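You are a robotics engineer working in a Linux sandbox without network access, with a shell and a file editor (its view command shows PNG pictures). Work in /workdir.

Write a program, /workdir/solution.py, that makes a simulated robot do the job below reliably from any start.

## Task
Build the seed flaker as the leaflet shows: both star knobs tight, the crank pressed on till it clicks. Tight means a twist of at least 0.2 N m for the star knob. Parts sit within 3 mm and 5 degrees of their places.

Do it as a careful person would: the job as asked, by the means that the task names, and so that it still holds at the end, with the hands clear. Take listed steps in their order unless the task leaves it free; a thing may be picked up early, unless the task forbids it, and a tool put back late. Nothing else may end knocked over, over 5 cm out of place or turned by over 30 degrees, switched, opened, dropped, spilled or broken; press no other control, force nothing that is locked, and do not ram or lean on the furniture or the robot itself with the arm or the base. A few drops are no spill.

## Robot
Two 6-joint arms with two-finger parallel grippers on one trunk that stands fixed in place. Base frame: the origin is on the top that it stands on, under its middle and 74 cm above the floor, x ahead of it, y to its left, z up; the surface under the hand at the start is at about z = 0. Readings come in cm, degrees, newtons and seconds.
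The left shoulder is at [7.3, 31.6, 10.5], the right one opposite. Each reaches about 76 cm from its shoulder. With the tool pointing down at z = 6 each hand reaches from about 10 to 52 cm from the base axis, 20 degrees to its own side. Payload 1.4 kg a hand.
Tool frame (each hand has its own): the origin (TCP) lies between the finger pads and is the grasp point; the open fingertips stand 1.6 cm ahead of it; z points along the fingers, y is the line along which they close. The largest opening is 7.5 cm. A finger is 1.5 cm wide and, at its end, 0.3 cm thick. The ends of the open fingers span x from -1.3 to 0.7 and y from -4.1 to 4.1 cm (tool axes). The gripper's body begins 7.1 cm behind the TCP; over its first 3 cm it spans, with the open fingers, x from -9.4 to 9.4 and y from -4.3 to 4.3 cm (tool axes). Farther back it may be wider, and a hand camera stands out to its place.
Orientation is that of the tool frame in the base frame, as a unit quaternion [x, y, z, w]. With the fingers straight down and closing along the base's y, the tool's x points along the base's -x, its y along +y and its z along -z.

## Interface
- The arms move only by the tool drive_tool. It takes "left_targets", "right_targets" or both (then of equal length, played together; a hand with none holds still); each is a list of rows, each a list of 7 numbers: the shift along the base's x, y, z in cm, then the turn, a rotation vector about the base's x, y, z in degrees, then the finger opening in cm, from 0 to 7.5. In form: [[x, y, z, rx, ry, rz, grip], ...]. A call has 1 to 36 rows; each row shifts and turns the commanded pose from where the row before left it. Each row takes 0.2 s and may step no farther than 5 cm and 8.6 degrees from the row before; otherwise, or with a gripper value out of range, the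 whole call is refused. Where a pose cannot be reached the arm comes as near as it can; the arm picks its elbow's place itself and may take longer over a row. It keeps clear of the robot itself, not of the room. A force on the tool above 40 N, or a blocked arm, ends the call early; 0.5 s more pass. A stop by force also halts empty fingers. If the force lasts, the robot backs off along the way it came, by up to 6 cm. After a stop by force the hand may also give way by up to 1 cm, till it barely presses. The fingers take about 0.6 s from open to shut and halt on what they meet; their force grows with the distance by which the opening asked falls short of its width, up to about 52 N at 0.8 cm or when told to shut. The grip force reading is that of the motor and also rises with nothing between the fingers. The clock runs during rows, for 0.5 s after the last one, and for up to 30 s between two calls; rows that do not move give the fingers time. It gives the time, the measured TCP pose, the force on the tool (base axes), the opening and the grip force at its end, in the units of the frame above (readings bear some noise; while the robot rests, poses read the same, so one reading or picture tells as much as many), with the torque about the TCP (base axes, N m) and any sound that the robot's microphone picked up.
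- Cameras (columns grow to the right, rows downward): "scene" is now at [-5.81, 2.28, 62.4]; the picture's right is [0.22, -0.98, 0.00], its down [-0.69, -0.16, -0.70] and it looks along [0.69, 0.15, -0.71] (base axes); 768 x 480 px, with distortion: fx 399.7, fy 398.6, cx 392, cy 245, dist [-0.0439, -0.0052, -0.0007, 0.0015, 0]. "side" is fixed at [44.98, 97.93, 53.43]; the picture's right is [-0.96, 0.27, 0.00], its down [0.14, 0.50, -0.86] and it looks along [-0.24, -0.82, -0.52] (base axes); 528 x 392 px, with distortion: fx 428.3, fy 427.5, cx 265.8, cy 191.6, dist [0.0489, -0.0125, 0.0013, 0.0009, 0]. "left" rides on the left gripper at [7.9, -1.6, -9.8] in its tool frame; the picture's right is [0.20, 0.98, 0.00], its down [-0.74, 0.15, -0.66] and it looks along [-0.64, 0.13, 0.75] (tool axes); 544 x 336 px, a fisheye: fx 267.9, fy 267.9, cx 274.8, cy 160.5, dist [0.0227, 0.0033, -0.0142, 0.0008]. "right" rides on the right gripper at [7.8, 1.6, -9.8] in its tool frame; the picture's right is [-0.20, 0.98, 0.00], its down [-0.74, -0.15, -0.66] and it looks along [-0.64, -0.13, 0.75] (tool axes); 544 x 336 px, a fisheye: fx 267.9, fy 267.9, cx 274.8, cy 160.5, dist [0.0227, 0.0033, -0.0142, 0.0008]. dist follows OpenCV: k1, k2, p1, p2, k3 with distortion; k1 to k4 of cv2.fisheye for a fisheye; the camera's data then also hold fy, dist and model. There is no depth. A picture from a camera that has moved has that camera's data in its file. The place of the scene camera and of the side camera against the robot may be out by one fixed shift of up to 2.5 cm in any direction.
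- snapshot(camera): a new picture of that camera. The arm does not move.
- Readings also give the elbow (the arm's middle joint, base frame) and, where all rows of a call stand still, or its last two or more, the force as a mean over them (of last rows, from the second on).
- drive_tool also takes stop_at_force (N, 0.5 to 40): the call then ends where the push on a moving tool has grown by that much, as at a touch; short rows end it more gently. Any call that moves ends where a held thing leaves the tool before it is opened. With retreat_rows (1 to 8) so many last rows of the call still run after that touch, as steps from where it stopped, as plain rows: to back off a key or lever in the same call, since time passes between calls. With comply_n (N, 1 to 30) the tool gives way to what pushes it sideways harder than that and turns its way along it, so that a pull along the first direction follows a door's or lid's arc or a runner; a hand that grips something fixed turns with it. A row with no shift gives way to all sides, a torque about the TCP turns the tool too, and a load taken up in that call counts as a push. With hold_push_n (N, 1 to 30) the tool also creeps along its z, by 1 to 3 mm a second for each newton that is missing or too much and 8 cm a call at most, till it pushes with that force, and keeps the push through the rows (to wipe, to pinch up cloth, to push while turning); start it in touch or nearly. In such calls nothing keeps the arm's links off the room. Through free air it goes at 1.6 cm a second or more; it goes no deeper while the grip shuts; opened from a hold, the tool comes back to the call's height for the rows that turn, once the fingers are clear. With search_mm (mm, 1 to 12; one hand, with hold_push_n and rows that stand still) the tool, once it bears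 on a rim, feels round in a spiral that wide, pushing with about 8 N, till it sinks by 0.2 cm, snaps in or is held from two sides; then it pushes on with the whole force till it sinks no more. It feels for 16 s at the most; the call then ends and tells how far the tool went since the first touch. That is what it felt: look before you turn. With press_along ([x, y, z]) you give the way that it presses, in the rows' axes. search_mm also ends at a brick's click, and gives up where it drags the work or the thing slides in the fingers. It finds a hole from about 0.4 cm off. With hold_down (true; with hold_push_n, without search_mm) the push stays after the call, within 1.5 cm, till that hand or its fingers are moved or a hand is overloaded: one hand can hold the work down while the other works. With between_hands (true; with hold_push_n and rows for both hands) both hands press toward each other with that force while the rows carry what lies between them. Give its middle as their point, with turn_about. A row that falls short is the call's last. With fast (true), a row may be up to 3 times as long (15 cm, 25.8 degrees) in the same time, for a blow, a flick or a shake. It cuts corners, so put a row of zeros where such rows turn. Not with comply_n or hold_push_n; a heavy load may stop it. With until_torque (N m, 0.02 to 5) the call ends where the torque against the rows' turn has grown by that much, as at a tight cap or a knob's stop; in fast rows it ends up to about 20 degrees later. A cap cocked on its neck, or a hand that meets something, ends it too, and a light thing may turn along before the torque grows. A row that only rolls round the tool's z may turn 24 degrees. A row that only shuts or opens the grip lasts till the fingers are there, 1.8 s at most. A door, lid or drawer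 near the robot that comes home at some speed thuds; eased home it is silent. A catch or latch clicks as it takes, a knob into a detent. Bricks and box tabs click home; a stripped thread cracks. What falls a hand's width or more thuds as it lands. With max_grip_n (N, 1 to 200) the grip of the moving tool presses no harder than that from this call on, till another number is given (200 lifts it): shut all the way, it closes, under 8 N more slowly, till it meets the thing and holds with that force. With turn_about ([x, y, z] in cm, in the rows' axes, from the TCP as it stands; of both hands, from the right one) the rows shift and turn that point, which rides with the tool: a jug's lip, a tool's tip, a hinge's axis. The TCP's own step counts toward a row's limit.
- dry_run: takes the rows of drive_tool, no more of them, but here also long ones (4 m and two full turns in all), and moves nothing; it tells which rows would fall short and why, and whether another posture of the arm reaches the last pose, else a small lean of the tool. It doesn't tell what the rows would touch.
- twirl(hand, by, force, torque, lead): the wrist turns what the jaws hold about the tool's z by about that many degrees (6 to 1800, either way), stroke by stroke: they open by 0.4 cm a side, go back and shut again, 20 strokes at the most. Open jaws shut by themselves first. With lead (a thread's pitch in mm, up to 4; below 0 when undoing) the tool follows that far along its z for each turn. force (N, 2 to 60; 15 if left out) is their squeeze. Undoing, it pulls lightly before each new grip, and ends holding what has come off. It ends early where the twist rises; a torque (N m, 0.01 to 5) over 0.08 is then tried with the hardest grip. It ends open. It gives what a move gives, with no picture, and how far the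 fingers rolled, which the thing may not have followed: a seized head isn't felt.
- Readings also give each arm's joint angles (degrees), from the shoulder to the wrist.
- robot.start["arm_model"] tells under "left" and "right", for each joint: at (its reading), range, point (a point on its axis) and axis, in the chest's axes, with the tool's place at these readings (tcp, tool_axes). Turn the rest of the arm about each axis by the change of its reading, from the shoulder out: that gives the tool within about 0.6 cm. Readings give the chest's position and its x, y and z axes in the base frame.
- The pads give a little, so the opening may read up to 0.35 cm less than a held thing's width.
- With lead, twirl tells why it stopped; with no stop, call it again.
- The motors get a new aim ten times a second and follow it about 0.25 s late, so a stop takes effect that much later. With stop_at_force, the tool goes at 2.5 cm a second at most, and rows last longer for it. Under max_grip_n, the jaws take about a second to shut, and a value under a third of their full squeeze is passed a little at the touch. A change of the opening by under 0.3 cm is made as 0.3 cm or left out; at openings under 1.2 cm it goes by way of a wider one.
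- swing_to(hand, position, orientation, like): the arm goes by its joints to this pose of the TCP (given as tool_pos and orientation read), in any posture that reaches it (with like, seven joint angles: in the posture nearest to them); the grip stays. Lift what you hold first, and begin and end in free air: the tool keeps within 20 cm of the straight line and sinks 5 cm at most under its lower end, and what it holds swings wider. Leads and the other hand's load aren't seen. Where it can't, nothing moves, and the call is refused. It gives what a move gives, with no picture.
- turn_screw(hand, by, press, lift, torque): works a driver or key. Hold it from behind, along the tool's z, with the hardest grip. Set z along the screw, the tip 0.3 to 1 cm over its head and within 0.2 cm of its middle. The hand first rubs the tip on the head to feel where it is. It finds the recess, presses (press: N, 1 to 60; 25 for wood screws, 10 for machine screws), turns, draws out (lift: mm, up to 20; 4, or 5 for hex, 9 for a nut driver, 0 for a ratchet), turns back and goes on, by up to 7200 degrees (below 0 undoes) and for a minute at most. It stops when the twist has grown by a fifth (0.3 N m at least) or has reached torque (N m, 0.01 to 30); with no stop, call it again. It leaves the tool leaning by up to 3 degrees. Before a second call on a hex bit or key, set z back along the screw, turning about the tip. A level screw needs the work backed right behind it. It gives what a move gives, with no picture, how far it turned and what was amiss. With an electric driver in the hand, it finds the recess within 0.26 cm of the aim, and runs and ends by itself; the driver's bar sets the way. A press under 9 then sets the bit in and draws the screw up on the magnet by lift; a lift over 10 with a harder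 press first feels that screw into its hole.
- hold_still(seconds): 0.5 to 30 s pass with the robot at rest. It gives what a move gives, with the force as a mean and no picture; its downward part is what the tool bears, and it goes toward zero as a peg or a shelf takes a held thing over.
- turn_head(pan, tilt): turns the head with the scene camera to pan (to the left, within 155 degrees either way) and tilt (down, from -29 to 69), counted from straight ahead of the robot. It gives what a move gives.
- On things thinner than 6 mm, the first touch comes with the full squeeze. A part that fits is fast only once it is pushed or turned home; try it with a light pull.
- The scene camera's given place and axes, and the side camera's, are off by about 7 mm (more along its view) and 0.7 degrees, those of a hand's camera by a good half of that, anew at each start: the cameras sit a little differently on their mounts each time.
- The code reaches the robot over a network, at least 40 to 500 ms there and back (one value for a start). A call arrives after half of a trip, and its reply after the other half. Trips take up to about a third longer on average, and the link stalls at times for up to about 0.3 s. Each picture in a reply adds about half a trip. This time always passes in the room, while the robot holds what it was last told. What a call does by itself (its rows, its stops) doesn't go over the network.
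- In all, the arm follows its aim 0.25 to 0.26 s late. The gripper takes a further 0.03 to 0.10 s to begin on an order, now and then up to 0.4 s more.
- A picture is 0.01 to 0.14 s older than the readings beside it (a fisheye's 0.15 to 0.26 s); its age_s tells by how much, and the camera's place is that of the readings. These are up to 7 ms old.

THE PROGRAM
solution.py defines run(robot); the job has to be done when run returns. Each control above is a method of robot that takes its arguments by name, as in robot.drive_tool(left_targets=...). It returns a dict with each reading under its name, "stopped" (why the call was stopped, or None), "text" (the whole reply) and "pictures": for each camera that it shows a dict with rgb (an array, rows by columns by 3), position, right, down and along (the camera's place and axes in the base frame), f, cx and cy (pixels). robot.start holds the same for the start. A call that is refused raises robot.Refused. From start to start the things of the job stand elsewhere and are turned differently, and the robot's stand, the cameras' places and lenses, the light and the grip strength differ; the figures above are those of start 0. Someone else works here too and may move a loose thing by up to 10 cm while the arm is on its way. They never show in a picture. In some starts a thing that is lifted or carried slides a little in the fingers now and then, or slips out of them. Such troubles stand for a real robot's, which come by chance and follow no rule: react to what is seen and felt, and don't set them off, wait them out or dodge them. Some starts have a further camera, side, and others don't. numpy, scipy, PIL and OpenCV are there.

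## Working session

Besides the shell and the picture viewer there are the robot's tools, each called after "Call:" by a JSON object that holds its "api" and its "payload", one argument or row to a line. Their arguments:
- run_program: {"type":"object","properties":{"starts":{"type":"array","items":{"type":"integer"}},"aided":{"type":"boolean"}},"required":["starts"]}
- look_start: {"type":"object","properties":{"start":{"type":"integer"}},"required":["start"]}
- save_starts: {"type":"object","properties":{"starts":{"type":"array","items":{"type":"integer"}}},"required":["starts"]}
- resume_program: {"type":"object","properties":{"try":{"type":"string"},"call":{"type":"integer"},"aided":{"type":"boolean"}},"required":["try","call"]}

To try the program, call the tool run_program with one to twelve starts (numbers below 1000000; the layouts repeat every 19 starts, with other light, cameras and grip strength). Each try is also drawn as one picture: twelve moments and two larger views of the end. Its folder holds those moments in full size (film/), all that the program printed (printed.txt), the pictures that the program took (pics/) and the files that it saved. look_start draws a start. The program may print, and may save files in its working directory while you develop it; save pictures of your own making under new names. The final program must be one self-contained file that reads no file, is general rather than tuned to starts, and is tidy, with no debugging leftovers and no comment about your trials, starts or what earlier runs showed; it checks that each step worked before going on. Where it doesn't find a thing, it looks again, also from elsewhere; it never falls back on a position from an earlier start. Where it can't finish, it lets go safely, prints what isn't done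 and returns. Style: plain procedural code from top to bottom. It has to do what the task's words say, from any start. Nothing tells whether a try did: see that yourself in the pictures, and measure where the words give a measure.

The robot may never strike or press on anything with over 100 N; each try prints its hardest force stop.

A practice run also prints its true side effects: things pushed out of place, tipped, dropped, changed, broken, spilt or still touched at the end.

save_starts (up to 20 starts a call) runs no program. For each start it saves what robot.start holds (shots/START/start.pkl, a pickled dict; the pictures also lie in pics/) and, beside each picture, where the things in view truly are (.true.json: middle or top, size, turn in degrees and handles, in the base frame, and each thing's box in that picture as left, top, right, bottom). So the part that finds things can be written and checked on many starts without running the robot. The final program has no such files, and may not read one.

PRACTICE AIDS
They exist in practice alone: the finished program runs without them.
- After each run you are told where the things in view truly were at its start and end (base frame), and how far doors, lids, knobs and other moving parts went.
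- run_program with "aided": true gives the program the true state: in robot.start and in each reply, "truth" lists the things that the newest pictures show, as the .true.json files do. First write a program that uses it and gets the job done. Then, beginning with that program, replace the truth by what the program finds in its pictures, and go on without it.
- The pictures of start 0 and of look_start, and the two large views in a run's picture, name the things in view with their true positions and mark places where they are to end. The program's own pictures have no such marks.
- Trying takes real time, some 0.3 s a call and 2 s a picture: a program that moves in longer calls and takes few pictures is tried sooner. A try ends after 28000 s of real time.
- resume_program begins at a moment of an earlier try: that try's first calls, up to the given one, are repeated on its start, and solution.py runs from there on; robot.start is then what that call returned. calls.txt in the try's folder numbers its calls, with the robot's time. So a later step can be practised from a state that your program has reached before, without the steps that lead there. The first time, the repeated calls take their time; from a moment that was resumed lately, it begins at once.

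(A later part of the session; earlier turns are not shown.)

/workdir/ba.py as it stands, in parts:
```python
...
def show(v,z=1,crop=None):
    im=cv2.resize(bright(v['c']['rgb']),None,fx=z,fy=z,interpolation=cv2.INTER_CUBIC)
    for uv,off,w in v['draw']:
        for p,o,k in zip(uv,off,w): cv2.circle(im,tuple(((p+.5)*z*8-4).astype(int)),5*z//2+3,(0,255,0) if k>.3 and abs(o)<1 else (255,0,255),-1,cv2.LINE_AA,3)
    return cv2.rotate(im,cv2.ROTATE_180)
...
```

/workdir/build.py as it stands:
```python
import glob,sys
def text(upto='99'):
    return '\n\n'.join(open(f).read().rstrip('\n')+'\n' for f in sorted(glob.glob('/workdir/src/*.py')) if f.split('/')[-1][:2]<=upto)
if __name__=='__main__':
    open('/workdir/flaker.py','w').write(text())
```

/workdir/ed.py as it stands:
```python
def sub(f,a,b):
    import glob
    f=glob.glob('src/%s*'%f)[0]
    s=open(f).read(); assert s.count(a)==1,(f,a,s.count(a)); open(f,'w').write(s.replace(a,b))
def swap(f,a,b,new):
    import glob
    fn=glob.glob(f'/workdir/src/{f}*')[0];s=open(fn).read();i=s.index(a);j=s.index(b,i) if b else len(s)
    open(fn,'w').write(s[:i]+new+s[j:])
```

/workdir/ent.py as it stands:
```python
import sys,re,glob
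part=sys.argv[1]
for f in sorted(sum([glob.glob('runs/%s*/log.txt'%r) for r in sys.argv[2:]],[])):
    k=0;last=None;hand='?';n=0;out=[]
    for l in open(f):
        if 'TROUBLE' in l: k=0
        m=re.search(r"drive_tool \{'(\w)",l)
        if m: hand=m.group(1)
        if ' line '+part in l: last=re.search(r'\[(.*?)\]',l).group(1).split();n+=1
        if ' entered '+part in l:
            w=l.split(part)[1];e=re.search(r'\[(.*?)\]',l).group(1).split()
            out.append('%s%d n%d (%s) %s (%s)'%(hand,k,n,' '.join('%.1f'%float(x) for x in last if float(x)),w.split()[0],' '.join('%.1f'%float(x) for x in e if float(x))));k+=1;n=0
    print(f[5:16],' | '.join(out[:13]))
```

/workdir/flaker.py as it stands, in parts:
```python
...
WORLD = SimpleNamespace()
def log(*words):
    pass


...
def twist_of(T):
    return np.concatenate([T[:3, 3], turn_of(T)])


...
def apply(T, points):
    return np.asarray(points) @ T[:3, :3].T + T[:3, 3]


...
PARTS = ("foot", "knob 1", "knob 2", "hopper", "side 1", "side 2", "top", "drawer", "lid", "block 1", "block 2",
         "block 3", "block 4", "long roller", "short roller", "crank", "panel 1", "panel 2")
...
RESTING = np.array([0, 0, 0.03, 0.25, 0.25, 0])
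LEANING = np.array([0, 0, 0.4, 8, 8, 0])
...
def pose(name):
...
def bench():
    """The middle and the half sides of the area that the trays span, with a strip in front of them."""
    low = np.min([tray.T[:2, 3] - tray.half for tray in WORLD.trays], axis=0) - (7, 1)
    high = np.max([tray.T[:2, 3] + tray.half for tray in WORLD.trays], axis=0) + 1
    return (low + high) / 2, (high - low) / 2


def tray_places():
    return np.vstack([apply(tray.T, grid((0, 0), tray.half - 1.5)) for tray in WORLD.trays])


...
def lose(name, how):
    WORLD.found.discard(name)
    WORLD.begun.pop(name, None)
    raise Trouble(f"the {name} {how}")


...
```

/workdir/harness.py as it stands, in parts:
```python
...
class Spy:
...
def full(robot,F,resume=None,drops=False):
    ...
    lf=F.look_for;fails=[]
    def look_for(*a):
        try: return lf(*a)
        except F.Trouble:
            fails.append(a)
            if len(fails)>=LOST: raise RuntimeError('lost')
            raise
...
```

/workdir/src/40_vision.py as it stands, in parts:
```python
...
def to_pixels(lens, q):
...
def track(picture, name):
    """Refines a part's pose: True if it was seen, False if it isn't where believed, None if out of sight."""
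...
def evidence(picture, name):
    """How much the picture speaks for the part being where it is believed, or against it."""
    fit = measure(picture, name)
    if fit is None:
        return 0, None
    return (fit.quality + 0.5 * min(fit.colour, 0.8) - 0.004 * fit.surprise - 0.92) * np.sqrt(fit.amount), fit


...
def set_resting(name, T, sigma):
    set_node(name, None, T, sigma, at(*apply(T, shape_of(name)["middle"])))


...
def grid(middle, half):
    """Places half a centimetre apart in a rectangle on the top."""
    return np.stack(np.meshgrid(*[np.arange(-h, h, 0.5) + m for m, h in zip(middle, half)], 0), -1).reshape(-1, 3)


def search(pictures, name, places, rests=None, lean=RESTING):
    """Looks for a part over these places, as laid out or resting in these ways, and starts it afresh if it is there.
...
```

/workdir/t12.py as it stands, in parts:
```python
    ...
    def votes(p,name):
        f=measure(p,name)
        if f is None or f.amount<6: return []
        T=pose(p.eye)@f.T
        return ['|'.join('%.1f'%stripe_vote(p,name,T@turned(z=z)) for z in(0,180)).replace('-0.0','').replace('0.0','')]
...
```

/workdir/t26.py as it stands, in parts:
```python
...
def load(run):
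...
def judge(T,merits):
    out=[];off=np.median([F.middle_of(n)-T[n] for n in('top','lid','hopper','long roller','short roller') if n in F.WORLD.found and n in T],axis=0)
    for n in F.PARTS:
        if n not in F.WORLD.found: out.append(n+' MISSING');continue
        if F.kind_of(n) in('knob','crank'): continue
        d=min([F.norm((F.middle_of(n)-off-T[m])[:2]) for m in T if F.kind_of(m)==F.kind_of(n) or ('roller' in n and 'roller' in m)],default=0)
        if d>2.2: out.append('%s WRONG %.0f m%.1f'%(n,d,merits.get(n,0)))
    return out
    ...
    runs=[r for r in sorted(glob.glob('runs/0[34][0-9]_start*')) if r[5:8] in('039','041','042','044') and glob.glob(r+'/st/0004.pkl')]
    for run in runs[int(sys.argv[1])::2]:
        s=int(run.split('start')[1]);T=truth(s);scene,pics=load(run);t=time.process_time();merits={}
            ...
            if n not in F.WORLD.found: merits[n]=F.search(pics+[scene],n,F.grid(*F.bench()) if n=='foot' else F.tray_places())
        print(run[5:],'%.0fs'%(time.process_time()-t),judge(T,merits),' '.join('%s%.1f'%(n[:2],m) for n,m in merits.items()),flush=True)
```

View /workdir/v/show.jpg

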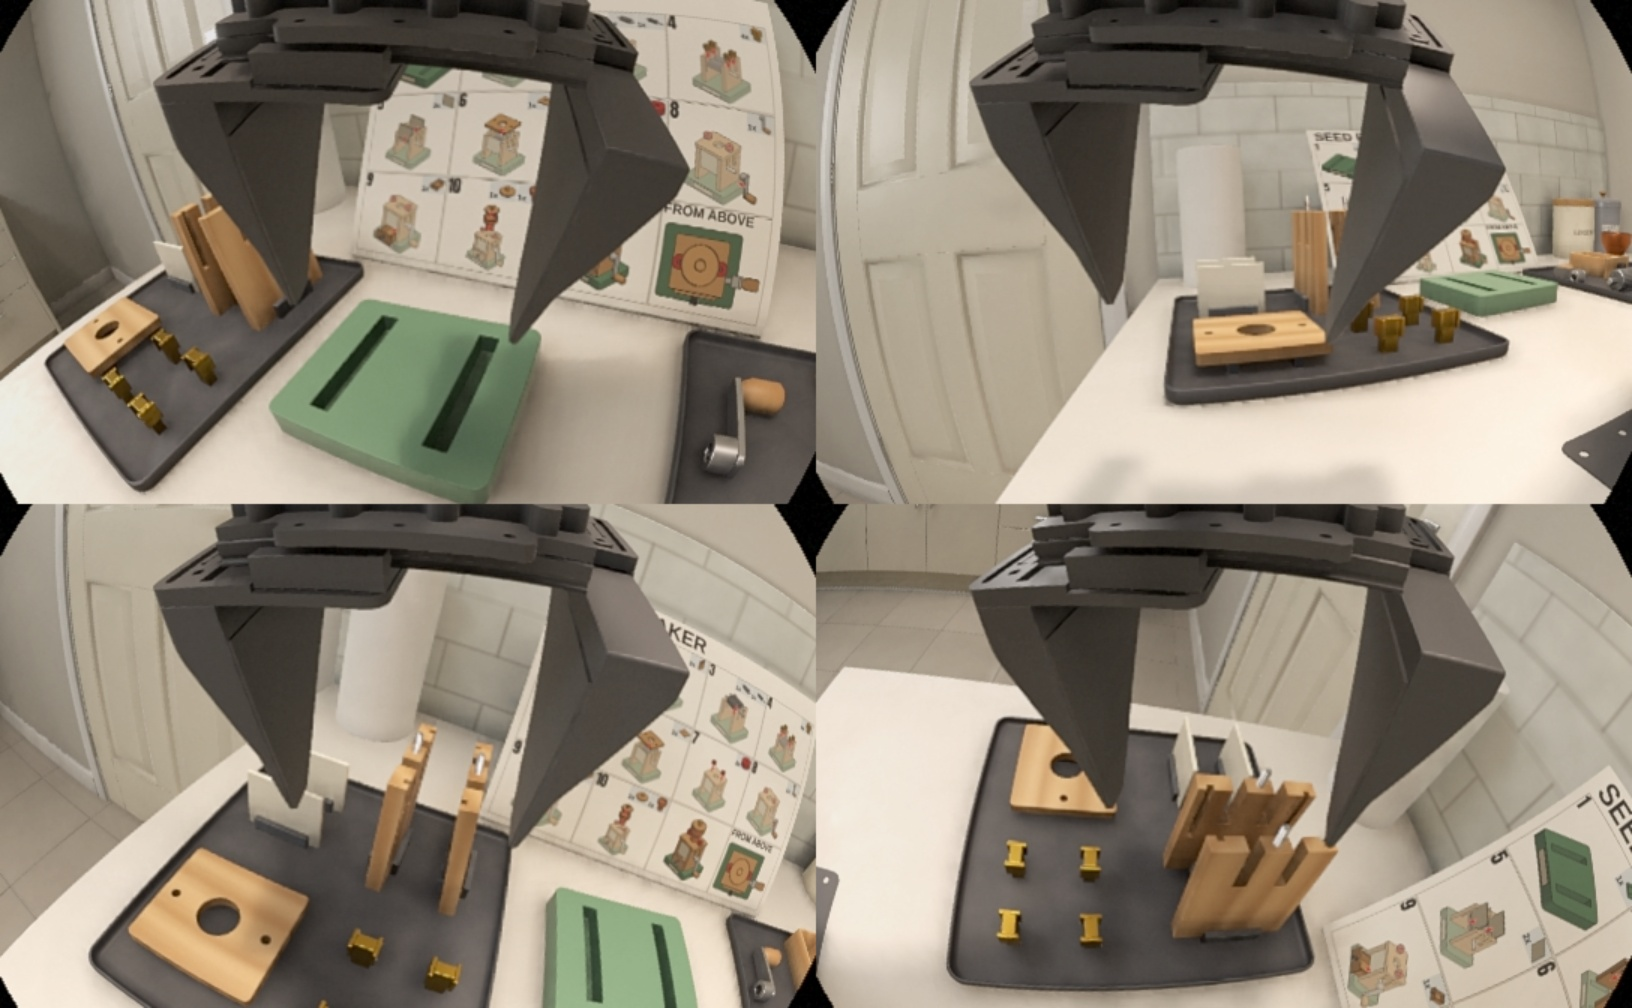

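```bash
cd /workdir; for r in runs/04[124]_start*; do [ -f $r/log.txt ] && echo $r $(grep " tray " $r/log.txt | head -4 | sed 's/^[0-9]* tray//' | tr -s ' ' | tr '\n' ' '); done; cat > t29.py <<'E'
from t26 import *
ims=[]
for r in sys.argv[1:]:
    run=sorted(glob.glob(f'runs/{r}*'),key=len)[0];scene,pics=load(run);im=scene.lens['rgb'][...,::-1].copy()
    for t in F.WORLD.trays:
        P=F.apply(t.T,np.array([[a*t.half[0],b*t.half[1],.7] for a,b in((1,1),(1,-1),(-1,-1),(-1,1))]))
        cv2.polylines(im,[F.to_pixels(scene.lens,F.apply(F.inv(F.pose(scene.eye)),P)).astype(np.int32)],True,(0,0,255),1)
    ims.append(im)
cv2.imwrite('v/show.jpg',np.hstack(ims))
E
python3 t29.py 044_start47 042_start36
```

```text
runs/041_start25 [ 0.55 32.5 52.75 0. -1. ] [ 0.88 32.25 -5.75 0. 0. ] [ 0.54 32.5 52.5 0. -2. ] [ 0.89 32.5 -6. 0. 0. ]
runs/041_start26 [ 0.59 38.25 57.75 0. 0. ] [ 0.82 39.25 -5.5 0. 0. ] [ 0.68 37. 56.25 0. 0. ] [ 0.89 38.25 -5.25 0. 0. ]
runs/041_start27 [ 0.54 33.75 53. 0. 3. ] [ 0.88 34. -6.75 0. -1. ] [ 0.58 32.75 52. 0. 3. ] [ 0.9 33.5 -6.75 0. 0. ]
runs/041_start28 [ 0.72 36.25 46. 0. 4. ] [ 0.88 37.5 -14.75 0. 0. ] [ 0.72 36.75 46. 0. 3. ] [ 0.89 37.25 -14.5 0. 0. ]
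runs/041_start29 [ 0.7 36.5 46.5 0. 8. ] [ 0.85 38.75 -13.25 0. 0. ] [ 0.72 35.75 46. 0. 8. ] [ 0.89 37.75 -13. 0. 0. ]
runs/041_start30 [ 0.74 37. 45.5 0. 0. ] [ 0.87 38. -13.25 0. -1. ] [ 0.74 36.75 45.75 0. -1. ] [ 0.87 38. -13.25 0. 0. ]
runs/041_start31 [ 0.7 39.25 47.75 0. -1. ] [ 0.84 40.25 -12. 0. 0. ] [ 0.72 38.5 47. 0. -2. ] [ 0.89 39.25 -11.75 0. 0. ]
runs/041_start32 [ 0.72 39. 51. 0. 0. ] [ 0.81 38.5 -9.25 0. 0. ] [ 0.73 38.75 51. 0. 0. ] [ 0.85 39. -9.75 0. 0. ]
runs/042_start35 [ 0.7 37.5 48.5 0. 0. ] [ 0.88 38.5 -12.25 0. 0. ] [ 0.72 37.75 49. 0. 0. ] [ 0.88 38.25 -12.25 0. 0. ]
runs/042_start36 [ 0.66 39.5 60. 0. -1. ] [ 0.86 38.25 -1. 0. -1. ] [ 0.7 38.75 59.25 0. -1. ] [ 0.87 38.25 -1.25 0. -1. ]
runs/042_start37 [ 0.54 32. 51.25 0. -2. ] [ 0.88 32.5 -8. 0. 0. ] [ 0.54 31.75 51. 0. -2. ] [ 0.88 32. -7.75 0. 0. ]
runs/042_start38 [ 0.73 38. 47. 0. 0. ] [ 0.86 38. -14.25 0. -1. ] [ 0.72 38. 47. 0. 0. ] [ 0.89 37.25 -13.75 0. 0. ]
runs/044_start45 [ 0.67 35.75 54.75 0. -1. ] [ 0.82 35.5 -5.75 0. 0. ] [ 0.68 36.25 55.5 0. 0. ] [ 0.9 36.5 -6. 0. 0. ]
runs/044_start46 [ 0.52 32.75 52.5 0. 3. ] [ 0.85 33. -8. 0. -1. ] [ 0.55 32. 51.25 0. 2. ] [ 0.9 32. -7.75 0. 0. ]
runs/044_start47 [ 0.68 35. 48.75 0. 3. ] [ 0.89 36.5 -12. 0. 0. ] [ 0.7 35.25 48.25 0. 3. ] [ 0.89 36.25 -12. 0. 0. ]
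runs/044_start48 [ 0.7 36. 46.5 0. 7. ] [ 0.86 37.5 -13.5 0. -1. ] [ 0.71 35.25 45.75 0. 7. ] [ 0.89 36.5 -13.25 0. 0. ]
runs/044_start49 [ 0.72 36. 46. 0. 0. ] [ 0.85 37.5 -14. 0. 0. ] [ 0.73 35.75 45.5 0. -1. ] [ 0.87 37. -13.75 0. 0. ]
runs/044_start50 [ 0.73 38.5 45.75 0. -2. ] [ 0.88 39. -12.75 0. 0. ] [ 0.73 38.75 46. 0. -2. ] [ 0.88 38.75 -12.75 0. -1. ]
runs/044_start51 [ 0.7 35.25 47.25 0. -1. ] [ 0.83 35. -12.5 0. 0. ] [ 0.71 36. 48. 0. -1. ] [ 0.85 35.75 -12.75 0. 0. ]
runs/044_start53 [ 0.55 35.25 54.5 0. 0. ] [ 0.73 35.25 -7.25 0. 0. ] [ 0.64 34.25 53. 0. -1. ] [ 0.86 33.75 -7. 0. -1. ]
```

View /workdir/v/show.jpg

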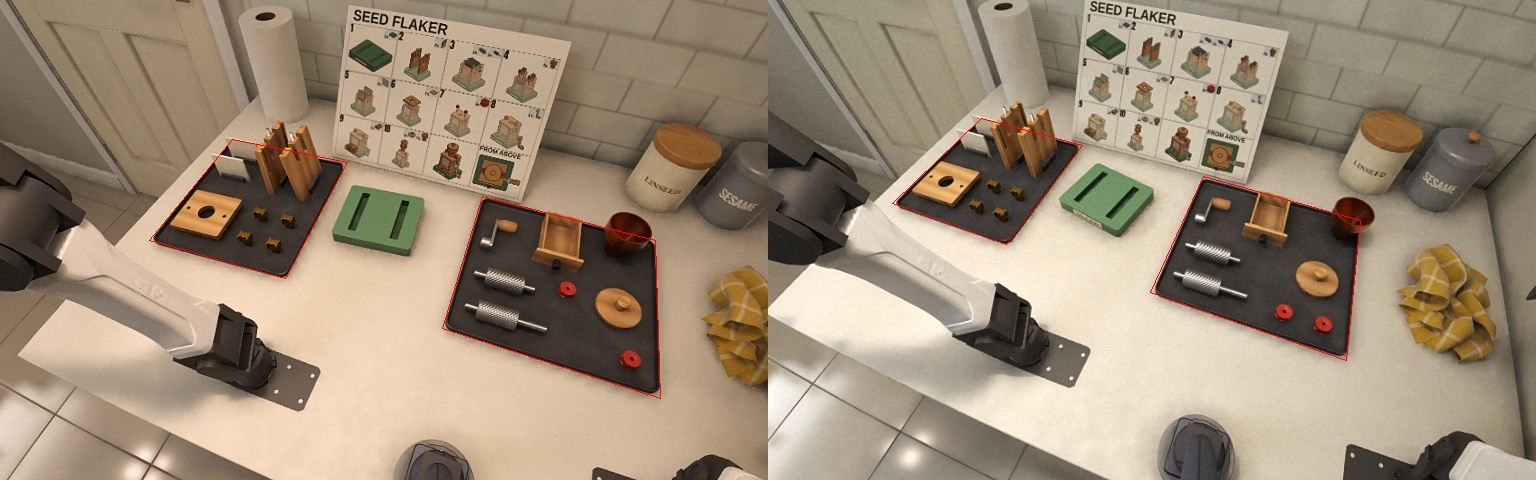

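```bash
cd /workdir; cat > t30.py <<'E'
from t26 import *
scene,pics=load('runs/044_start47')
for n in sorted(F.WORLD.found): print(n,F.twist_of(F.pose(n)))
P=F.tray_places();print(P[P[:,1]>20].min(0),P[P[:,1]>20].max(0))
for n in ('side 1',): print(F.search(pics+[scene],n,P))
for yaw in(-90,90):
  for p in pics[:4]+[scene]:
    F.set_resting('side 2',F.at(43.04,39.58,.4,yaw+3),F.RESTING+F.SLIDING*.5);m,f=F.evidence(p,'side 2')
    if f: print(p.eye,'m%.2f q%.2f c%.2f s%.0f a%.0f'%(m,f.quality,f.colour,f.surprise,f.amount),F.twist_of(F.pose(p.eye)@f.T))
E
python3 t30.py; grep -n "^RESTING\|^SLIDING\|^LEANING" src/*
```

```text
drawer [ 39.85 -10.77   0.32   0.09  -0.22 -89.76]
foot [38.38 22.33  0.04 -0.12  0.08 94.93]
hopper [ 46.68 -21.02   0.4   -0.03  -0.04  -0.04]
knob 1 [ 25.07 -23.84   0.42   0.01  -0.02   0.05]
knob 2 [ 34.51 -13.27   0.4    0.02  -0.01   0.  ]
lid [ 33.9  -21.81   0.41  -0.17  -0.21  -0.  ]
top [27.89 54.29  1.4  -0.04  0.09 93.69]
[20.6  34.73  0.  ] [49.4  61.64  0.  ]
5.329295604514823
picture 0 m-0.77 q0.39 c0.96 s6 a23 [ 42.87  40.43   0.42   0.05  -0.07 -94.33]
picture 1 m-0.33 q0.66 c0.30 s5 a7 [ 43.42  40.2    0.36  -0.19   0.09 -81.7 ]
picture 2 m-0.84 q0.56 c0.48 s9 a28 [ 42.85  41.08   0.39  -0.14  -0.15 -86.53]
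picture 3 m-0.75 q0.45 c0.98 s8 a59 [ 42.87  41.02   0.4   -0.05  -0.16 -87.36]
scene eye m0.29 q0.60 c0.98 s7 a30 [ 42.85  40.95   0.41  -0.07  -0.04 -86.24]
picture 0 m-0.24 q0.49 c0.96 s7 a17 [42.9  40.48  0.42 -0.04 -0.01 85.47]
picture 1 m-0.18 q0.57 c0.60 s4 a7 [43.42 40.15  0.37  0.09  0.18 98.04]
picture 2 m-0.24 q0.56 c0.71 s9 a32 [42.84 41.06  0.39 -0.22  0.13 93.54]
picture 3 m-0.32 q0.51 c0.98 s9 a51 [42.87 41.04  0.4  -0.19  0.07 93.01]
scene eye m0.26 q0.60 c0.98 s8 a30 [42.87 41.02  0.41 -0.06  0.08 93.9 ]
src/30_state.py:8:RESTING = np.array([0, 0, 0.03, 0.25, 0.25, 0])
src/30_state.py:9:LEANING = np.array([0, 0, 0.4, 8, 8, 0])
src/30_state.py:10:SLIDING = np.array([1, 1, 0, 0, 0, 8.0])
```

```bash
cd /workdir; python3 - <<'E'
s=open('t26.py').read()
s=s.replace("""        print(run[5:]""","""        for n in F.PARTS:
            if n not in F.WORLD.found:
                merits[n]=F.search(pics+[scene],n,F.tray_places(),None,F.LEANING);print('   lean',n,merits[n],F.twist_of(F.pose(n)),np.degrees(np.arccos(F.pose(n)[2,2])))
        print(run[5:]""").replace("for run in runs[","if len(sys.argv)>2: runs=[r for r in runs if r[-2:] in sys.argv[2:]]\n    for run in runs[")
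open('t26.py','w').write(s)
E
export OMP_NUM_THREADS=1 OPENBLAS_NUM_THREADS=1; (python3 t26.py 0 35 36 38 47 > v/a0.txt 2>&1 & python3 t26.py 1 35 36 38 47 > v/a1.txt 2>&1; wait); cat v/a0.txt v/a1.txt; grep -h "seated side\|over side\|at side" runs/044_start47/log.txt
```

```text
   lean panel 2 0.9646587924942165 [47.67 56.22  0.33  1.97  0.76 97.08] 1.8655847086568613
042_start35 45s [] si9.0 si6.5 bl3.7 bl2.8 bl2.6 bl2.6 lo7.0 sh6.3 cr5.5 pa2.9 pa1.0
   lean block 3 1.0997213486746027 [33.67 42.79  0.32 -1.12 -0.65 87.14] 1.1719086795144262
   lean block 4 False [ 33.6   36.9    0.44  -2.32  -4.86 128.4 ] 4.328602663363802
042_start38 62s ['block 4 MISSING'] si11.2 si8.2 to5.1 bl1.7 bl0.7 bl1.1 bl0.0 lo3.4 sh4.0 cr5.3 pa3.4 pa2.1
   lean block 3 1.1471214615072067 [28.23 49.41  0.44 -0.24 -2.84 87.11] 2.584934246636348
   lean block 4 1.2091479873410984 [28.18 55.26  0.41  1.39  0.78 89.56] 1.4358540190013889
   lean panel 2 False [46.46 64.88  1.24 -0.28 14.41 74.69] 13.408084075575504
042_start36 49s ['panel 2 MISSING'] si7.6 si6.9 bl1.7 bl2.1 bl1.1 bl1.2 lo5.6 sh5.0 cr4.8 pa1.5 pa0.0
   lean side 2 7.186014894369599 [42.91 39.57  0.51 -6.71  6.19 93.4 ] 8.153100763568272
044_start47 53s [] si5.3 si7.2 bl3.7 bl3.0 bl3.0 bl2.9 lo4.0 sh5.6 cr5.7 pa2.2 pa2.1
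90 over side 1 [ 0.05 -0.18  0.28  0.57  0.48  0.33]
92 over side 1 [-0.12  0.04 -0.42 -0.36 -0.55 -0.01]
94 over side 1 [ 0.02  0.05 -0.21 -0.07 -0.23  0.25]
96 at side 1 [ 0.11 -0.04  0.11  0.29  0.01 -0.22] 1.33
113 seated side 1 [np.True_, np.True_] [-0.01  0.01  0.03 -0.07  0.18 -0.08] [-0.01  0.01  0.03 -0.07  0.18 -0.08]
115 over side 2 [-0.09  0.08 -0.3  -0.59 -0.47  0.6 ]
117 at side 2 [ 0.01 -0.08  0.05  0.26  0.07 -0.02] 1.33
133 seated side 2 [np.True_, np.True_] [ 0.02 -0.01  0.06  0.24 -0.18 -0.19] [ 0.02 -0.01  0.06  0.24 -0.18 -0.19]
```

```bash
cd /workdir; python3 - <<'E'
from ed import sub
sub('60','''    for name in PARTS:
        if name not in WORLD.found:
            search(pictures + [scene], name, grid(*bench()) if name == "foot" else tray_places())
''','''    for lean, name in product((RESTING, LEANING), PARTS):
        if name not in WORLD.found:
            search(pictures + [scene], name, grid(*bench()) if name == "foot" else tray_places(), lean=lean)
''')
sub('60','''        if name not in WORLD.found:
            look_for(name)
    WORLD.unknown = {}''','''        if name not in WORLD.found:
            look_for(name, upright=True)
    WORLD.unknown = {}''')
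sub('60','''def look_for(name):
    """Searches for a part with the hands' cameras: first round where it was last, then all over the top."""''','''def look_for(name, upright=False):
    """Searches for a part with the hands' cameras: first round where it was last, then all over the top.

    upright is for a part that can't have fallen over.
    """''')
sub('60','''    lying = shape["laid_out"] + shape["rests"][1:]
    ways = [(lying, RESTING), (lying, LEANING), (shape["slants"], LEANING)]
''','''    lying = shape["laid_out"] + shape["rests"][1:] * (not upright)
    ways = [(lying, RESTING), (lying, LEANING)] + [(shape["slants"], LEANING)] * (not upright)
''')
sub('60','''    votes, places = dict.fromkeys(product(dict.fromkeys([bearer, name]), (0, 180)), 0), []
''','''    votes, places, trust = dict.fromkeys(product(dict.fromkeys([bearer, name]), (0, 180)), 0), [], 0
''')
sub('60','''            for turn in (0, 180) if track(picture, part) else ():
''','''            seen = track(picture, part)
            trust += {True: 2, False: -1, None: 0}[seen]
            for turn in (0, 180) if seen else ():
''')
sub('60','''    part, turn = max(votes, key=votes.get)
''','''    if trust < 0:
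        lose(name, "isn't where it seemed to be")
    part, turn = max(votes, key=votes.get)
''')
E
sed -i 's/def look_for(\*a):/def look_for(*a,**k):/; s/try: return lf(\*a)/try: return lf(*a,**k)/' harness.py
python3 build.py; grep -h "side [12] \(wide\)\? q" runs/04[124]_start*/log.txt | wc -l; python3 - <<'E'
# trust of every make_sure in the logs
import glob,re
for f in sorted(glob.glob('/workdir/runs/0[34]*/log.txt')):
    L=open(f).read().split('\n');cur=None;out=[]
    last={}
    for l in L:
        m=re.match(r'(\d+) +(side \d|short roller|long roller) (wide)? q.*?(BAD)?$',l.strip())
        if ' pic ' in l: last={}
        if m: last[m[2]]=last.get(m[2],False) or not m[4]
        if ' votes {' in l:
            k=l.split("'")[1];t=sum(2 if v else -1 for v in last.values())
            n=int(l.split()[0])
            if out and out[-1][0]==k and n-out[-1][2]<5: out[-1][1]+=t;out[-1][2]=n
            else: out.append([k,t,n])
    bad=[o for o in out if o[1]<2]
    if bad: print(f[14:-8],bad)
E
```

```text
6156
044_start51 [['side 2', -1, 63], ['side 2', -4, 87]]
```

```bash
cd /workdir; for p in knob crank hopper drawer; do python3 ent.py $p 044 | cut -c1-700; echo; done
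```

```text
044_start45 l0 n5 (-0.4 -0.1) 1 (0.1 1.6) | l1 n3 (-0.3 0.0) 2 (0.1 1.7)
044_start46 l0 n2 (0.3 0.2) 1 (-0.2 1.3) | l1 n9 (4.3 3.5) 2 (2.9 3.1) | l2 n9 (5.0 4.2) 2 (4.0 3.5) | l3 n9 (4.2 4.7) 2 (3.9 3.5) | l4 n9 (4.4 4.4) 2 (2.7 3.7) | l5 n5 (4.2 5.8) 2 (3.7 3.4) | l6 n2 (4.7 6.0) 2 (4.4 5.2) | l7 n9 (5.4 5.2) 2 (2.9 3.8) | l8 n2 (6.2 6.3) 2 (6.1 3.9) | l9 n1 (3.1 3.0) 2 (1.9 4.4) | l10 n4 (5.4 5.7) 2 (3.5 2.9) | l0 n1 (6.2 7.2) 2 (5.0 5.5) | l1 n1 (4.9 6.0) 2 (4.1 5.2)
044_start47 l0 n3 (0.1 -0.1) 1 (-0.1 1.0) | l1 n8 (-0.5 0.2) 2 (-0.0 -0.2)
044_start48 l0 n4 (-0.1) 1 (0.3 1.0) | l1 n5 (-0.2 0.4) 2 (0.1 0.7)
044_start49 l0 n7 (-0.2 0.1) 1 (0.5 0.5) | l1 n3 (-0.0) 2 (0.1 0.7)
044_start50 l0 n7 (0.2 0.5) 1 (0.6 0.8) | l1 n2 (-0.1 -0.2) 2 (0.3 1.7)
044_start51 
044_start53 l0 n2 (-0.1 0.2) 1 (0.2 1.4) | l1 n2 (0.1 -0.2) 2 (0.8 1.6)

044_start45 l0 n1 (0.1 0.2) 0.06 (0.8) | l1 n1 (-0.2 -0.3) 0.36 (0.3 0.0)
044_start46 l0 n1 (0.1 -0.3) 0.65 (-0.5 0.2)
044_start47 l0 n1 (0.3 -0.0) -0.13 (3.1) | l1 n4 (0.2 -0.3) 0.72 (-0.9 -0.7)
044_start48 l0 n4 (-0.1 -0.1) 0.59 (0.1 -0.3)
044_start49 l0 n3 (-0.2 -0.1) 0.14 (0.0 -0.9) | l1 n4 (0.4 0.4) 0.09 (0.4) | l2 n2 (0.0 -0.3) 0.68 (0.8 -0.6)
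044_start50 l0 n1 (0.3 0.3) 0.13 (0.9 -0.3) | l1 n4 (-0.4 0.4) 0.07 (-0.0 0.4) | l2 n2 (0.2 0.2) 0.56 (0.2 -0.2)
044_start51 
044_start53 l0 n4 (-0.4 0.3) 0.26 (0.3 1.1) | l1 n9 (-0.5 0.7) 0.14 (0.5 1.6) | l2 n9 (1.5 4.7) -0.72 (2.1 5.1) | l3 n9 (2.0 6.6) -0.93 (1.4 7.6) | l4 n6 (1.9 9.3) -1.04 (1.6 8.2) | l5 n4 (1.7 8.5) -1.20 (2.9 11.0) | l6 n2 (2.7 8.4) -1.23 (1.2 9.2) | l7 n2 (2.1 10.1) -1.31 (3.2 10.0) | l8 n2 (1.4 10.9) -1.27 (1.7 13.3) | l9 n2 (2.4 11.8) -1.42 (1.7 10.6) | l0 n9 (0.1 1.4) 0.08 (0.6 2.5) | l1 n9 (1.2 3.6) -0.54 (1.1 3.4) | l2 n9 (0.9 3.7) -0.80 (1.4 4.5)

044_start45 l0 n4 (-0.5 0.0) 0.76 (0.2 -0.1)
044_start46 l0 n5 (0.1 -0.1) 0.04 (-0.7 0.2) | l1 n2 (0.2 -0.0) 0.07 (0.3 -0.3) | l2 n4 (-0.2 0.5) 0.08 (0.6 0.9) | l3 n4 (0.5 0.4) 0.07 (-0.9 0.3) | l4 n4 (0.5 -0.3) 0.13 (1.2 -0.2) | l5 n2 (0.2 0.0) 0.06 (-0.8 1.2) | l6 n5 (0.6 0.2) 0.51 (-0.4 -0.2)
044_start47 l0 n6 (0.4 0.1) 0.17 (1.2 0.6) | l1 n1 (-0.4 -0.4) 0.72 (-0.1 -0.2)
044_start48 l0 n3 (0.1 0.3) 0.05 (-0.1 0.4) | l1 n2 (0.1) 0.07 (0.3 -0.1) | l2 n2 (0.3 -0.3) 0.06 (0.5 0.1) | l3 n6 (0.4 0.6) 0.09 (-0.6 0.1) | l4 n2 (-0.2 -0.1) 0.09 (0.6 -1.8) | l5 n4 (0.3 -0.4) 0.04 (1.1 0.7) | l6 n3 (-0.0 0.5) 0.03 (-1.0 -0.2) | l7 n3 (0.1 0.3) 0.06 (0.9 -0.3) | l8 n6 (0.4 -0.4) 0.05 (-0.3 1.2) | l9 n2 (0.4 -0.2) 0.04 (-0.7 -1.6) | l0 n1 (-0.3 -0.3) 0.77 (-0.0 0.2)
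044_start49 l0 n2 (-0.5 0.5) 0.07 (-0.5 0.8) | l1 n4 (0.3 -0.0) 0.05 (0.4 0.3) | l2 n2 (0.4 0.1) 0.75 (0.5 0.5)
044_start50 l0 n4 (-0.4 -0.5) 0.71 (-0.2 -0.6)
044_start51 
044_start53 l0 n9 (0.8 0.1) 0.05 (0.6 1.2) | l1 n3 (0.3 0.4) 0.02 (0.2 1.0) | l2 n4 (0.1 -0.2) -0.00 (1.3 0.8) | l3 n1 (0.1 -0.1) 0.01 (-0.1 1.4) | l4 n2 (0.2 -0.5) 0.16 (-0.1 0.3) | l5 n5 (0.5 0.3) 0.05 (2.3 2.1) | l6 n1 (-0.3 -0.3) 0.05 (-0.9 0.4) | l7 n6 (0.6 -0.6) 0.03 (1.0 -0.3) | l8 n7 (-0.3) -0.01 (-1.0 2.5) | l9 n7 (-0.5 0.4) 0.02 (-1.5 -0.7) | l0 n2 (-0.1 0.0) -0.08 (-0.2 0.8) | l1 n2 (0.4 0.2) 0.03 (0.4 0.9) | l2 n2 (0.2 -0.3) 0.03 (0.5 0.7)

044_start45 l0 n4 (-0.7 -0.2) 0.85 (1.2 0.2)
044_start46 l0 n2 (-6.0 -1.7) -1.55 (-6.4 -1.5) | l1 n1 (-3.1 -1.2) -0.16 (2.2 1.6) | l2 n1 (0.4 -0.4) 0.00 (0.6 -0.9) | l3 n1 (-2.4 -1.1) -1.52 (-5.6 -2.2) | l4 n1 (-5.2 -5.0) -1.62 (-5.5 -5.5) | l5 n1 (-6.3 -6.3) -1.74 (-5.6 -4.3) | l6 n1 (-4.9 -7.3) -1.60 (-6.6 -6.9) | l7 n1 (-6.4 -5.0) -1.59 (-5.3 -5.1) | l8 n9 (0.3 0.4) 0.62 (-0.7 0.6)
044_start47 l0 n3 (-0.3 0.4) 0.60 (-0.4 -0.5)
044_start48 r0 n4 (0.6 0.0) 0.62 (0.1 -0.2)
044_start49 r0 n3 (-0.2 0.1) 0.65 (0.6 -0.7)
044_start50 r0 n4 (0.2 -0.2) 0.84 (-0.5 -0.1)
044_start51 
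044_start53 l0 n2 (0.4 -0.6) -0.01 (1.6 -2.2) | l1 n3 (-0.6 -0.5) -0.02 (2.0 -1.7) | l2 n3 (0.5 0.4) 0.71 (-0.3 0.5)
```

```bash
cd /workdir; grep -n "CHECK\|TROUBLE" runs/044_start46/log.txt | cut -d: -f2 | tr '\n' ';' | cut -c1-1500; echo; n=$(grep "CHECK knob 1" runs/044_start46/log.txt | cut -d' ' -f1); W=170 ./lg 044_start46 $n $((n+42))
```

```text
31 CHECK survey;46 CHECK slide_foot;69 CHECK side 1;93 CHECK side 2;117 CHECK short roller;139 CHECK long roller;161 CHECK block 1;190 CHECK block 2;210 CHECK block 3;238 CHECK block 4;266 CHECK panel 1;294 CHECK panel 2;318 CHECK top;436 CHECK knob 1;570 TROUBLE the knob 2 doesn't go in;570 CHECK t570;652 TROUBLE the knob 2 doesn't go in;652 CHECK t652;815 CHECK knob 2;852 CHECK crank;962 CHECK drawer;964 TROUBLE the hopper isn't where it was;964 CHECK t964;1077 CHECK hopper;1100 CHECK lid;1100 CHECK t1100;1104 CHECK True;


436 pic right
436 saw {'foot': None, 'side 2': None, 'side 1': None, 'top': None, 'knob 1': None}
436 seated knob 1 [Y, None] [ 0.02 -0.03 -0.04 0.03 0.02 -0. ] [ 0.07 -0.04 -0.02 0.03 0.02 -0. ]
436 CHECK knob 1
436 TIME wall 1499 robot 1301 cpu 101
437 r5} t=1095 ([27.0, -36.88, 19.36], [-1.3, 1.2, 0.3], 7.51) 
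437 arrived 0.4
438 l36} t=1103 ([19.84, -20.95, 7.22], [0.5, -5.5, 2.9], 6.05) 
439 l5} t=1105 ([20.24, -20.63, 6.19], [-2.6, 6.4, -2.1], 6.05) 
439 arrived 0.9
440 pic left |knob 2 q0.83 c0.96 s1 a31 
440 saw {'knob 2': True}
440 over knob 2 [-0.27 0.52 -0.02 -0.35 0.22 -0.05]
441 l9} t=1108 ([19.8, -20.89, 6.95], [-0.6, 0.6, 0.9], 6.05) 
442 pic left |knob 2 q0.87 c0.94 s1 a31 
442 saw {'knob 2': True}
442 over knob 2 [-0.49 0.05 -0.7 0.41 -1.25 -0.13]
443 l9} t=1111 ([19.78, -20.84, 6.22], [-0.2, -1.3, 1.9], 6.05) 
444 pic left |knob 2 q0.84 c0.96 s3 a31 
444 saw {'knob 2': True}
444 over knob 2 [-0.23 0.07 0.01 -0.03 -0.41 -0.01]
445 l8} t=1113 ([19.51, -20.86, 3.8], [2.0, -3.4, -0.1], 4.56) 
446 l1} t=1115 ([19.46, -20.88, 3.79], [-0.5, -1.6, 0.5], 2.52) 
446 at knob 2 [-0.1 -0.1 -0.05 -0.07 -0.05 -0.05] 2.52
447 l5} t=1117 ([19.56, -20.84, 7.13], [-0.5, 0.2, 0.1], 2.52) 
448 l36} t=1125 ([35.62, 18.19, 19.11], [-0.7, -0.8, 2.6], 2.52) 
449 l6} t=1127 ([35.89, 18.48, 18.24], [0.2, -0.9, 0.4], 2.52) 
449 arrived 0.7
450 pic left |top q0.85 c0.97 s1 a38 |foot q0.76 c0.60 s0 a4 |side 2 q0.36 c0.60 s0 a6 BAD |side 1 q0.58 c0.87 s0 a8 |knob 2 q0.90 c0.62 s1 a23 
450 saw {'top': True, 'foot': True, 'side 2': False, 'side 1': True, 'knob 2': True}
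451 pic right
451 saw {'foot': None, 'side 2': None, 'side 1': None, 'top': None, 'knob 2': None}
452 l9} t=1135 ([35.7, 18.43, 17.23], [2.1, -2.0, 2.0], 2.52) 
453 pic left |top q0.90 c0.97 s1 a40 |foot q0.91 c0.60 s0 a4 |side 2 q0.59 c0.90 s0 a7 |side 1 q0.63 c0.72 s0 a9 |knob 2 q0.87 c0.55 s0 a24 
453 saw {'top': True, 'foot': True, 'side 2': True, 'side 1': True, 'knob 2': True}
454 pic right
454 saw {'foot': None, 'side 2': None, 'side 1': None, 'top': None, 'knob 2': None}
454 line knob 2 0.62 [4.82 4.09 0. ] [4.82 4.67 0.59] [1. 1. 1. 1. 1. 1.]
455 l9} t=1138 ([35.52, 18.54, 17.36], [0.1, -0.3, 2.1], 2.52) 
455 line knob 2 0.71 [3.28 2.55 0. ] [3.28 2.97 0.57] [ True True True True True True]
456 l9} t=1141 ([35.56, 18.59, 17.38], [-0.9, -1.7, 0.6], 2.52) 
456 line knob 2 0.74 [2.96 3.07 0. ] [3.07 3.1 0.15] [ True True True True True True]
457 l9} t=1143 ([35.61, 18.48, 17.54], [0.4, -0.3, 1.6], 2.52) 
457 line knob 2 0.89 [4.51 3.38 0. ] [4.51 4.21 0.84] [False True True True False False]
458 l9} t=1146 ([35.63, 18.54, 17.42], [-0.4, -0.8, 2.2], 2.52) 
458 line knob 2 0.77 [3.8 3.67 0. ] [3.8 3.93 0.28] [ True True True True True True]
459 l9} t=1148 ([35.66, 18.58, 17.48], [-0.2, -1.3, -0.2], 2.52) 
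459 line knob 2 0.83 [3.72 4.06 0. ] [4.06 4.11 0.08] [False True True True False False]
460 l9} t=1151 ([35.67, 18.63, 17.43], [0.4, 0.2, 1.3], 2.52) 
460 line knob 2 0.77 [3.25 4.3 0. ] [4.3 4.03 0.39] [False True True True False False]
461 l9} t=1153 ([35.65, 18.68, 17.36], [-0.2, 0.2, -0.7], 2.52) 
461 line knob 2 0.72 [2.63 3.99 0. ] [3.99 3.71 0.71] [False True True True False False]
462 l9} t=1156 ([35.62, 18.48, 17.47], [-1.0, -1.8, 0.8], 2.52) 
462 line knob 2 0.82 [4.29 3.49 0. ] [4.29 4. 0.64] [ True True True True True True]
463 l6} t=1158 ([35.67, 18.58, 17.39], [-1.2, -0.2, -0.2], 2.52) 
463 entered knob 2 -0.74 [2.92 3.08 0. ]
464 pic right
464 saw {'foot': None, 'side 2': None, 'side 1': None, 'top': None, 'knob 2': None}
465 l3} t=1159 ([35.98, 18.45, 18.99], [-2.7, 1.2, -2.7], 2.52) 
466 pic right
466 saw {'foot': None, 'side 2': None, 'side 1': None, 'top': None, 'knob 2': None}
467 l9} t=1164 ([35.73, 18.52, 17.48], [0.5, -0.3, 1.2], 2.48) 
468 pic left |top q0.87 c0.97 s0 a43 |foot q0.92 c0.60 s0 a3 |side 1 q0.68 c0.88 s0 a9 |knob 2 q0.85 c0.54 s0 a23 
468 saw {'top': True, 'foot': True, 'side 2': None, 'side 1': True, 'knob 2': True}
469 pic right
469 saw {'foot': None, 'side 2': None, 'side 1': None, 'top': None, 'knob 2': None}
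469 line knob 2 0.87 [4.28 5.05 0. ] [5.05 4.96 0.22] [1. 1. 1. 1. 1. 1.]
470 l9} t=1168 ([35.68, 18.47, 17.37], [1.0, 0.2, 1.8], 2.48) 
470 line knob 2 0.73 [4.49 4.05 0. ] [4.49 4.5 0.47] [False True True True False False]
471 l9} t=1170 ([35.72, 18.46, 17.28], [-0.8, -0.8, -0.7], 2.48) 
471 line knob 2 0.65 [4.47 4.31 0. ] [4.47 4.54 0.33] [ True True True True True True]
472 l9} t=1172 ([35.61, 18.47, 17.57], [-0.6, -0.5, 1.4], 2.48) 
472 line knob 2 0.92 [4.44 3.82 0. ] [4.44 4.34 0.53] [ True True True True True True]
473 l9} t=1175 ([35.63, 18.42, 17.34], [-1.1, -0.4, -1.2], 2.48) 
473 line knob 2 0.71 [4.52 3.38 0. ] [4.52 3.98 0.87] [ True True True True True True]
474 l9} t=1178 ([35.74, 18.53, 17.47], [-0.1, -0.2, 1.4], 2.48) 
474 line knob 2 0.83 [4.22 5. 0. ] [5. 4.86 0.2 ] [ True True True True True True]
475 l9} t=1180 ([35.69, 18.55, 17.37], [0.8, -0.6, 1.1], 2.48) 
475 line knob 2 0.73 [3.81 4.33 0. ] [4.33 4.39 0.16] [False True True True False False]
476 l9} t=1183 ([35.67, 18.53, 17.54], [-0.6, 0.2, 0.8], 2.48) 
476 line knob 2 0.90 [4.11 4.34 0. ] [4.34 4.55 0.24] [False True True True False False]
477 l9} t=1185 ([35.67, 18.45, 17.63], [-0.1, 0.1, 1.4], 2.48) 
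477 line knob 2 0.98 [5.02 4.23 0. ] [5.02 4.87 0.65] [False True True True False False]
478 l6} t=1187 ([35.71, 18.48, 17.58], [1.1, -1.2, 1.9], 2.48) 
478 entered knob 2 -0.93 [3.95 3.51 0. ]
```

```bash
cd /workdir; cat src/86_knob.py src/87_crank.py; grep -n "TRAILING =\|^PLAY\|LEAST_ELBOW =" src/*; sed -n '/^def note(/,/^def [a-m]/p' src/30_state.py
```

```text
def swivel(hand, axis, hold, start, end, **options):
    """Turns the tool about the z of axis, from one angle to another; hold is the tool's pose at zero."""
    path = [motors_for(hand, axis @ at(yaw=angle) @ hold)
            for angle in np.linspace(start, end, int(abs(end - start) / 7) + 2)]
    if min(joint_margin(hand, q) for q in path) < -3:
        raise Trouble(f"the {hand} arm can't turn that far")
    return play(hand, path + path[-1:], **options)


def holds_fast(hand, pull):
    """Whether the held part stays behind when the tool is told to draw back by so much."""
    arm = WORLD.arms[hand]
    q, before = arm.q, pose(hand)[:3, 3]
    must(shift(hand, pull, 0.3), "trying a part")
    share = (pose(hand)[:3, 3] - before) @ pull / (pull @ pull)
    log("pull", share)
    if share < 0.45:
        must(play(hand, [q, q]), "trying a part")
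    return share < 0.45


def start_thread(hand, name, seat):
    """Sets the held knob on its stud and turns it under a light push until the thread has caught."""
    caught = False
    for _ in range(7):
        if not caught:
            enter(hand, name, seat)
            axis, hold = seat_pose(name, seat) @ at(z=0.25), inv(relative(name, hand))
        cocked = swivel(hand, axis, hold, 0, -STROKE, until_torque=0.35)
        if cocked:
            must(swivel(hand, axis, hold, yaw_of(inv(axis) @ pose(hand) @ inv(hold)), 10), "turning back")
        caught = holds_fast(hand, 0.8 * UP)
        if caught and not cocked:
            return release(hand, "foot")
    raise Trouble(f"the {name} doesn't go on its stud")


def screw_on(hand, name, seat):
    """Runs the knob down its stud, stroke by stroke, and tightens it to well over the twist asked for.

    Where the fingers slip before that, the aim is lowered bit by bit, but never to less than was asked.
    """
    arm, hold = WORLD.arms[hand], WORLD.arms[hand].grasp.T
    height, idle, aim, snug = 0.58, [0.05], TIGHT, False
    if arm.grip:
        arm.grip, height = 3.6, 0.3
        move_to(hand, at(z=3.5) @ seat_pose(name, seat) @ hold)
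        glance(hand, site_parts(name))
        must(go_straight(hand, at(z=height) @ seat_pose(name, seat) @ hold), f"reaching for the {name}")
    for stroke in range(36):
        set_grip(hand, 3.6)
        axis = seat_pose(name, seat)
        must(swivel(hand, axis @ at(z=height), hold, yaw_of(inv(axis) @ pose(hand) @ inv(hold)), 0), "turning back")
        if stroke < 2 or stroke % 5 == 0:
            set_node(name, "foot", seat @ at(z=height), (0.1, 0.1, 0.12, 1, 1, 0))
            if not glance(hand, site_parts(name))[name]:
                loosen(name, *slip_of(name))
                if not glance(other(hand), site_parts(name))[name] and not glance(hand, [name])[name]:
                    lose(name, "has left its stud")
            axis = seat_pose(name, seat)
            height = max(0, (inv(axis) @ pose(name))[2, 3])
        if abs(set_grip(hand, 0) - 2.55) > 0.35:
            raise Trouble(f"the fingers didn't close well on the {name}")
        snug = snug or swivel(hand, axis @ at(z=height - 0.05), hold, 0, -STROKE, until_torque=0.25)
        height = max(0, height - THREAD * STROKE / 360)
        idle += [] if snug else [WORLD.reply[hand + "_wrist_torque"][2]]
        twists = [0 if snug else idle[-1] - np.median(idle)]
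        log("stroke", stroke, "%.2f" % height, WORLD.reply[hand + "_wrist_torque"], snug)
        angle = yaw_of(inv(axis) @ pose(hand) @ inv(hold))
        while (snug or twists[-1] > 0.1) and angle > -STROKE - 2 and arm.width > 2:
            step = 1.5 if twists[-1] > 0.12 else 4
            must(swivel(hand, axis @ at(z=height), hold, angle, angle - step), f"tightening the {name}")
            angle -= step
            twists.append(WORLD.reply[hand + "_wrist_torque"][2] - np.median(idle))
            log("twist", "%.0f %.2f" % (angle, twists[-1]))
            aim = max(aim - 0.001 * (twists[-1] > 0.18), 0.23)
            if min(twists[-2:]) > aim:
                print(f"The {name} is tight at {min(twists[-2:]):.2f} N m.")
                set_grip(hand, 3.6)
                must(shift(hand, 3.2 * UP, 0.7), f"leaving the {name}")
                return check_seat(hand, name, seat)
        snug = max(twists[-3:]) > 0.1 or arm.width <= 2
    raise Trouble(f"the {name} doesn't get tight")
def press(hand, name, seat, force):
    """Aims the soft arm so that the held part presses along its way in with that force."""
    arm = WORLD.arms[hand]
    T = outward(name, offsets(hand, name, seat, arm.q)[0] - 0.2 * np.sign(force)) @ seat_pose(name, seat)
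    held = relative(name, hand)
    must(play(hand, [reach(hand, T @ inv(held))] * 4, outward(name, -force)[:3, 3], held[:3, 3]),
         f"pressing on the {name}")
    log("push", force, "%.2f" % offsets(hand, name, seat, arm.q)[0], offsets(hand, name, seat, arm.q)[1])
    return any(sound in str(WORLD.reply.get("heard")) for sound in ("snap", "click"))


def press_on(hand, name, seat):
    """Slides the held crank on to its shaft and presses ever harder until it clicks."""
    for _ in range(3):
        enter(hand, name, seat)
        for force in (0, 1, 2, 3, 5, 8, 11, 13, 15, 17, 19, 21, 23, 25):
            clicked = press(hand, name, seat, force)
            if clicked or offsets(hand, name, seat, WORLD.arms[hand].q)[0] < -0.8 - 0.09 * force:
                break
        for force in (min(force, 8), 2, 0, -2, 0):
            press(hand, name, seat, force)
        loosen("foot", SLIDING * 0.3)
        for camera in HANDS:
            glance(camera, site_parts(name) - {name})
        if clicked and offsets(hand, name, seat, WORLD.arms[hand].q)[0] < 0.7:
            break
        must(shift(hand, outward(name, 3)[:3, 3], 0.5), f"drawing off the {name}")
    else:
        raise Trouble(f"the {name} doesn't click")
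    print(f"The {name} has clicked on.")
    let_go(hand, "foot", PLACES[name].spare)


def note_swing(hand, name, seat):
    """The crank's weight turns the roller: looks where it has come to rest."""
    WORLD.robot.hold_still(seconds=3)
    picture, merits = take(hand), {}
    for turn in range(0, 360, 15):
        set_node(name, "foot", seat @ turned(x=turn), (0.1, 0.1, 0.1, 7, 1, 1))
        merits[turn] = evidence(picture, name)[0]
    log({k: round(v, 1) for k, v in merits.items()})
    WORLD.seats[name] = seat @ turned(x=max(merits, key=merits.get))
    set_node(name, "foot", WORLD.seats[name], (0.1, 0.1, 0.1, 7, 1, 1))


def slide_in(hand, name, seat):
    """Slides the held drawer in as far as the hand has room."""
    spot = PLACES[name]
    enter(hand, name, at(z=0.2) @ seat)
    goal = outward(name, spot.short) @ seat_pose(name, at(z=0.1) @ seat) @ inv(relative(name, hand))
    must(go_straight(hand, goal, 0.5), f"putting in the {name}")
    log("home", name, offsets(hand, name, seat, WORLD.arms[hand].q))
    let_go(hand, "foot", spot.spare)


def shut(hand, name, seat):
    glance(hand, site_parts(name))
    push_home(name, seat)
    check_seat(hand, name, seat)
src/30_state.py:6:LEAST_ELBOW = 28
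src/30_state.py:7:PLAY = np.array([0.06, 0.06, 0.06, 0.15, 0.15, 0.15])
src/30_state.py:12:TRAILING = np.array([0.25, -0.5, -0.35, 0.3, 0.5, 0.3])
def note(reply):
    for hand in HANDS:
        note_tool(hand, read_tool(reply, hand))
        WORLD.arms[hand].width = reply[hand + "_grip_width"]
    WORLD.reply = reply
    return reply


def begin(robot):
```

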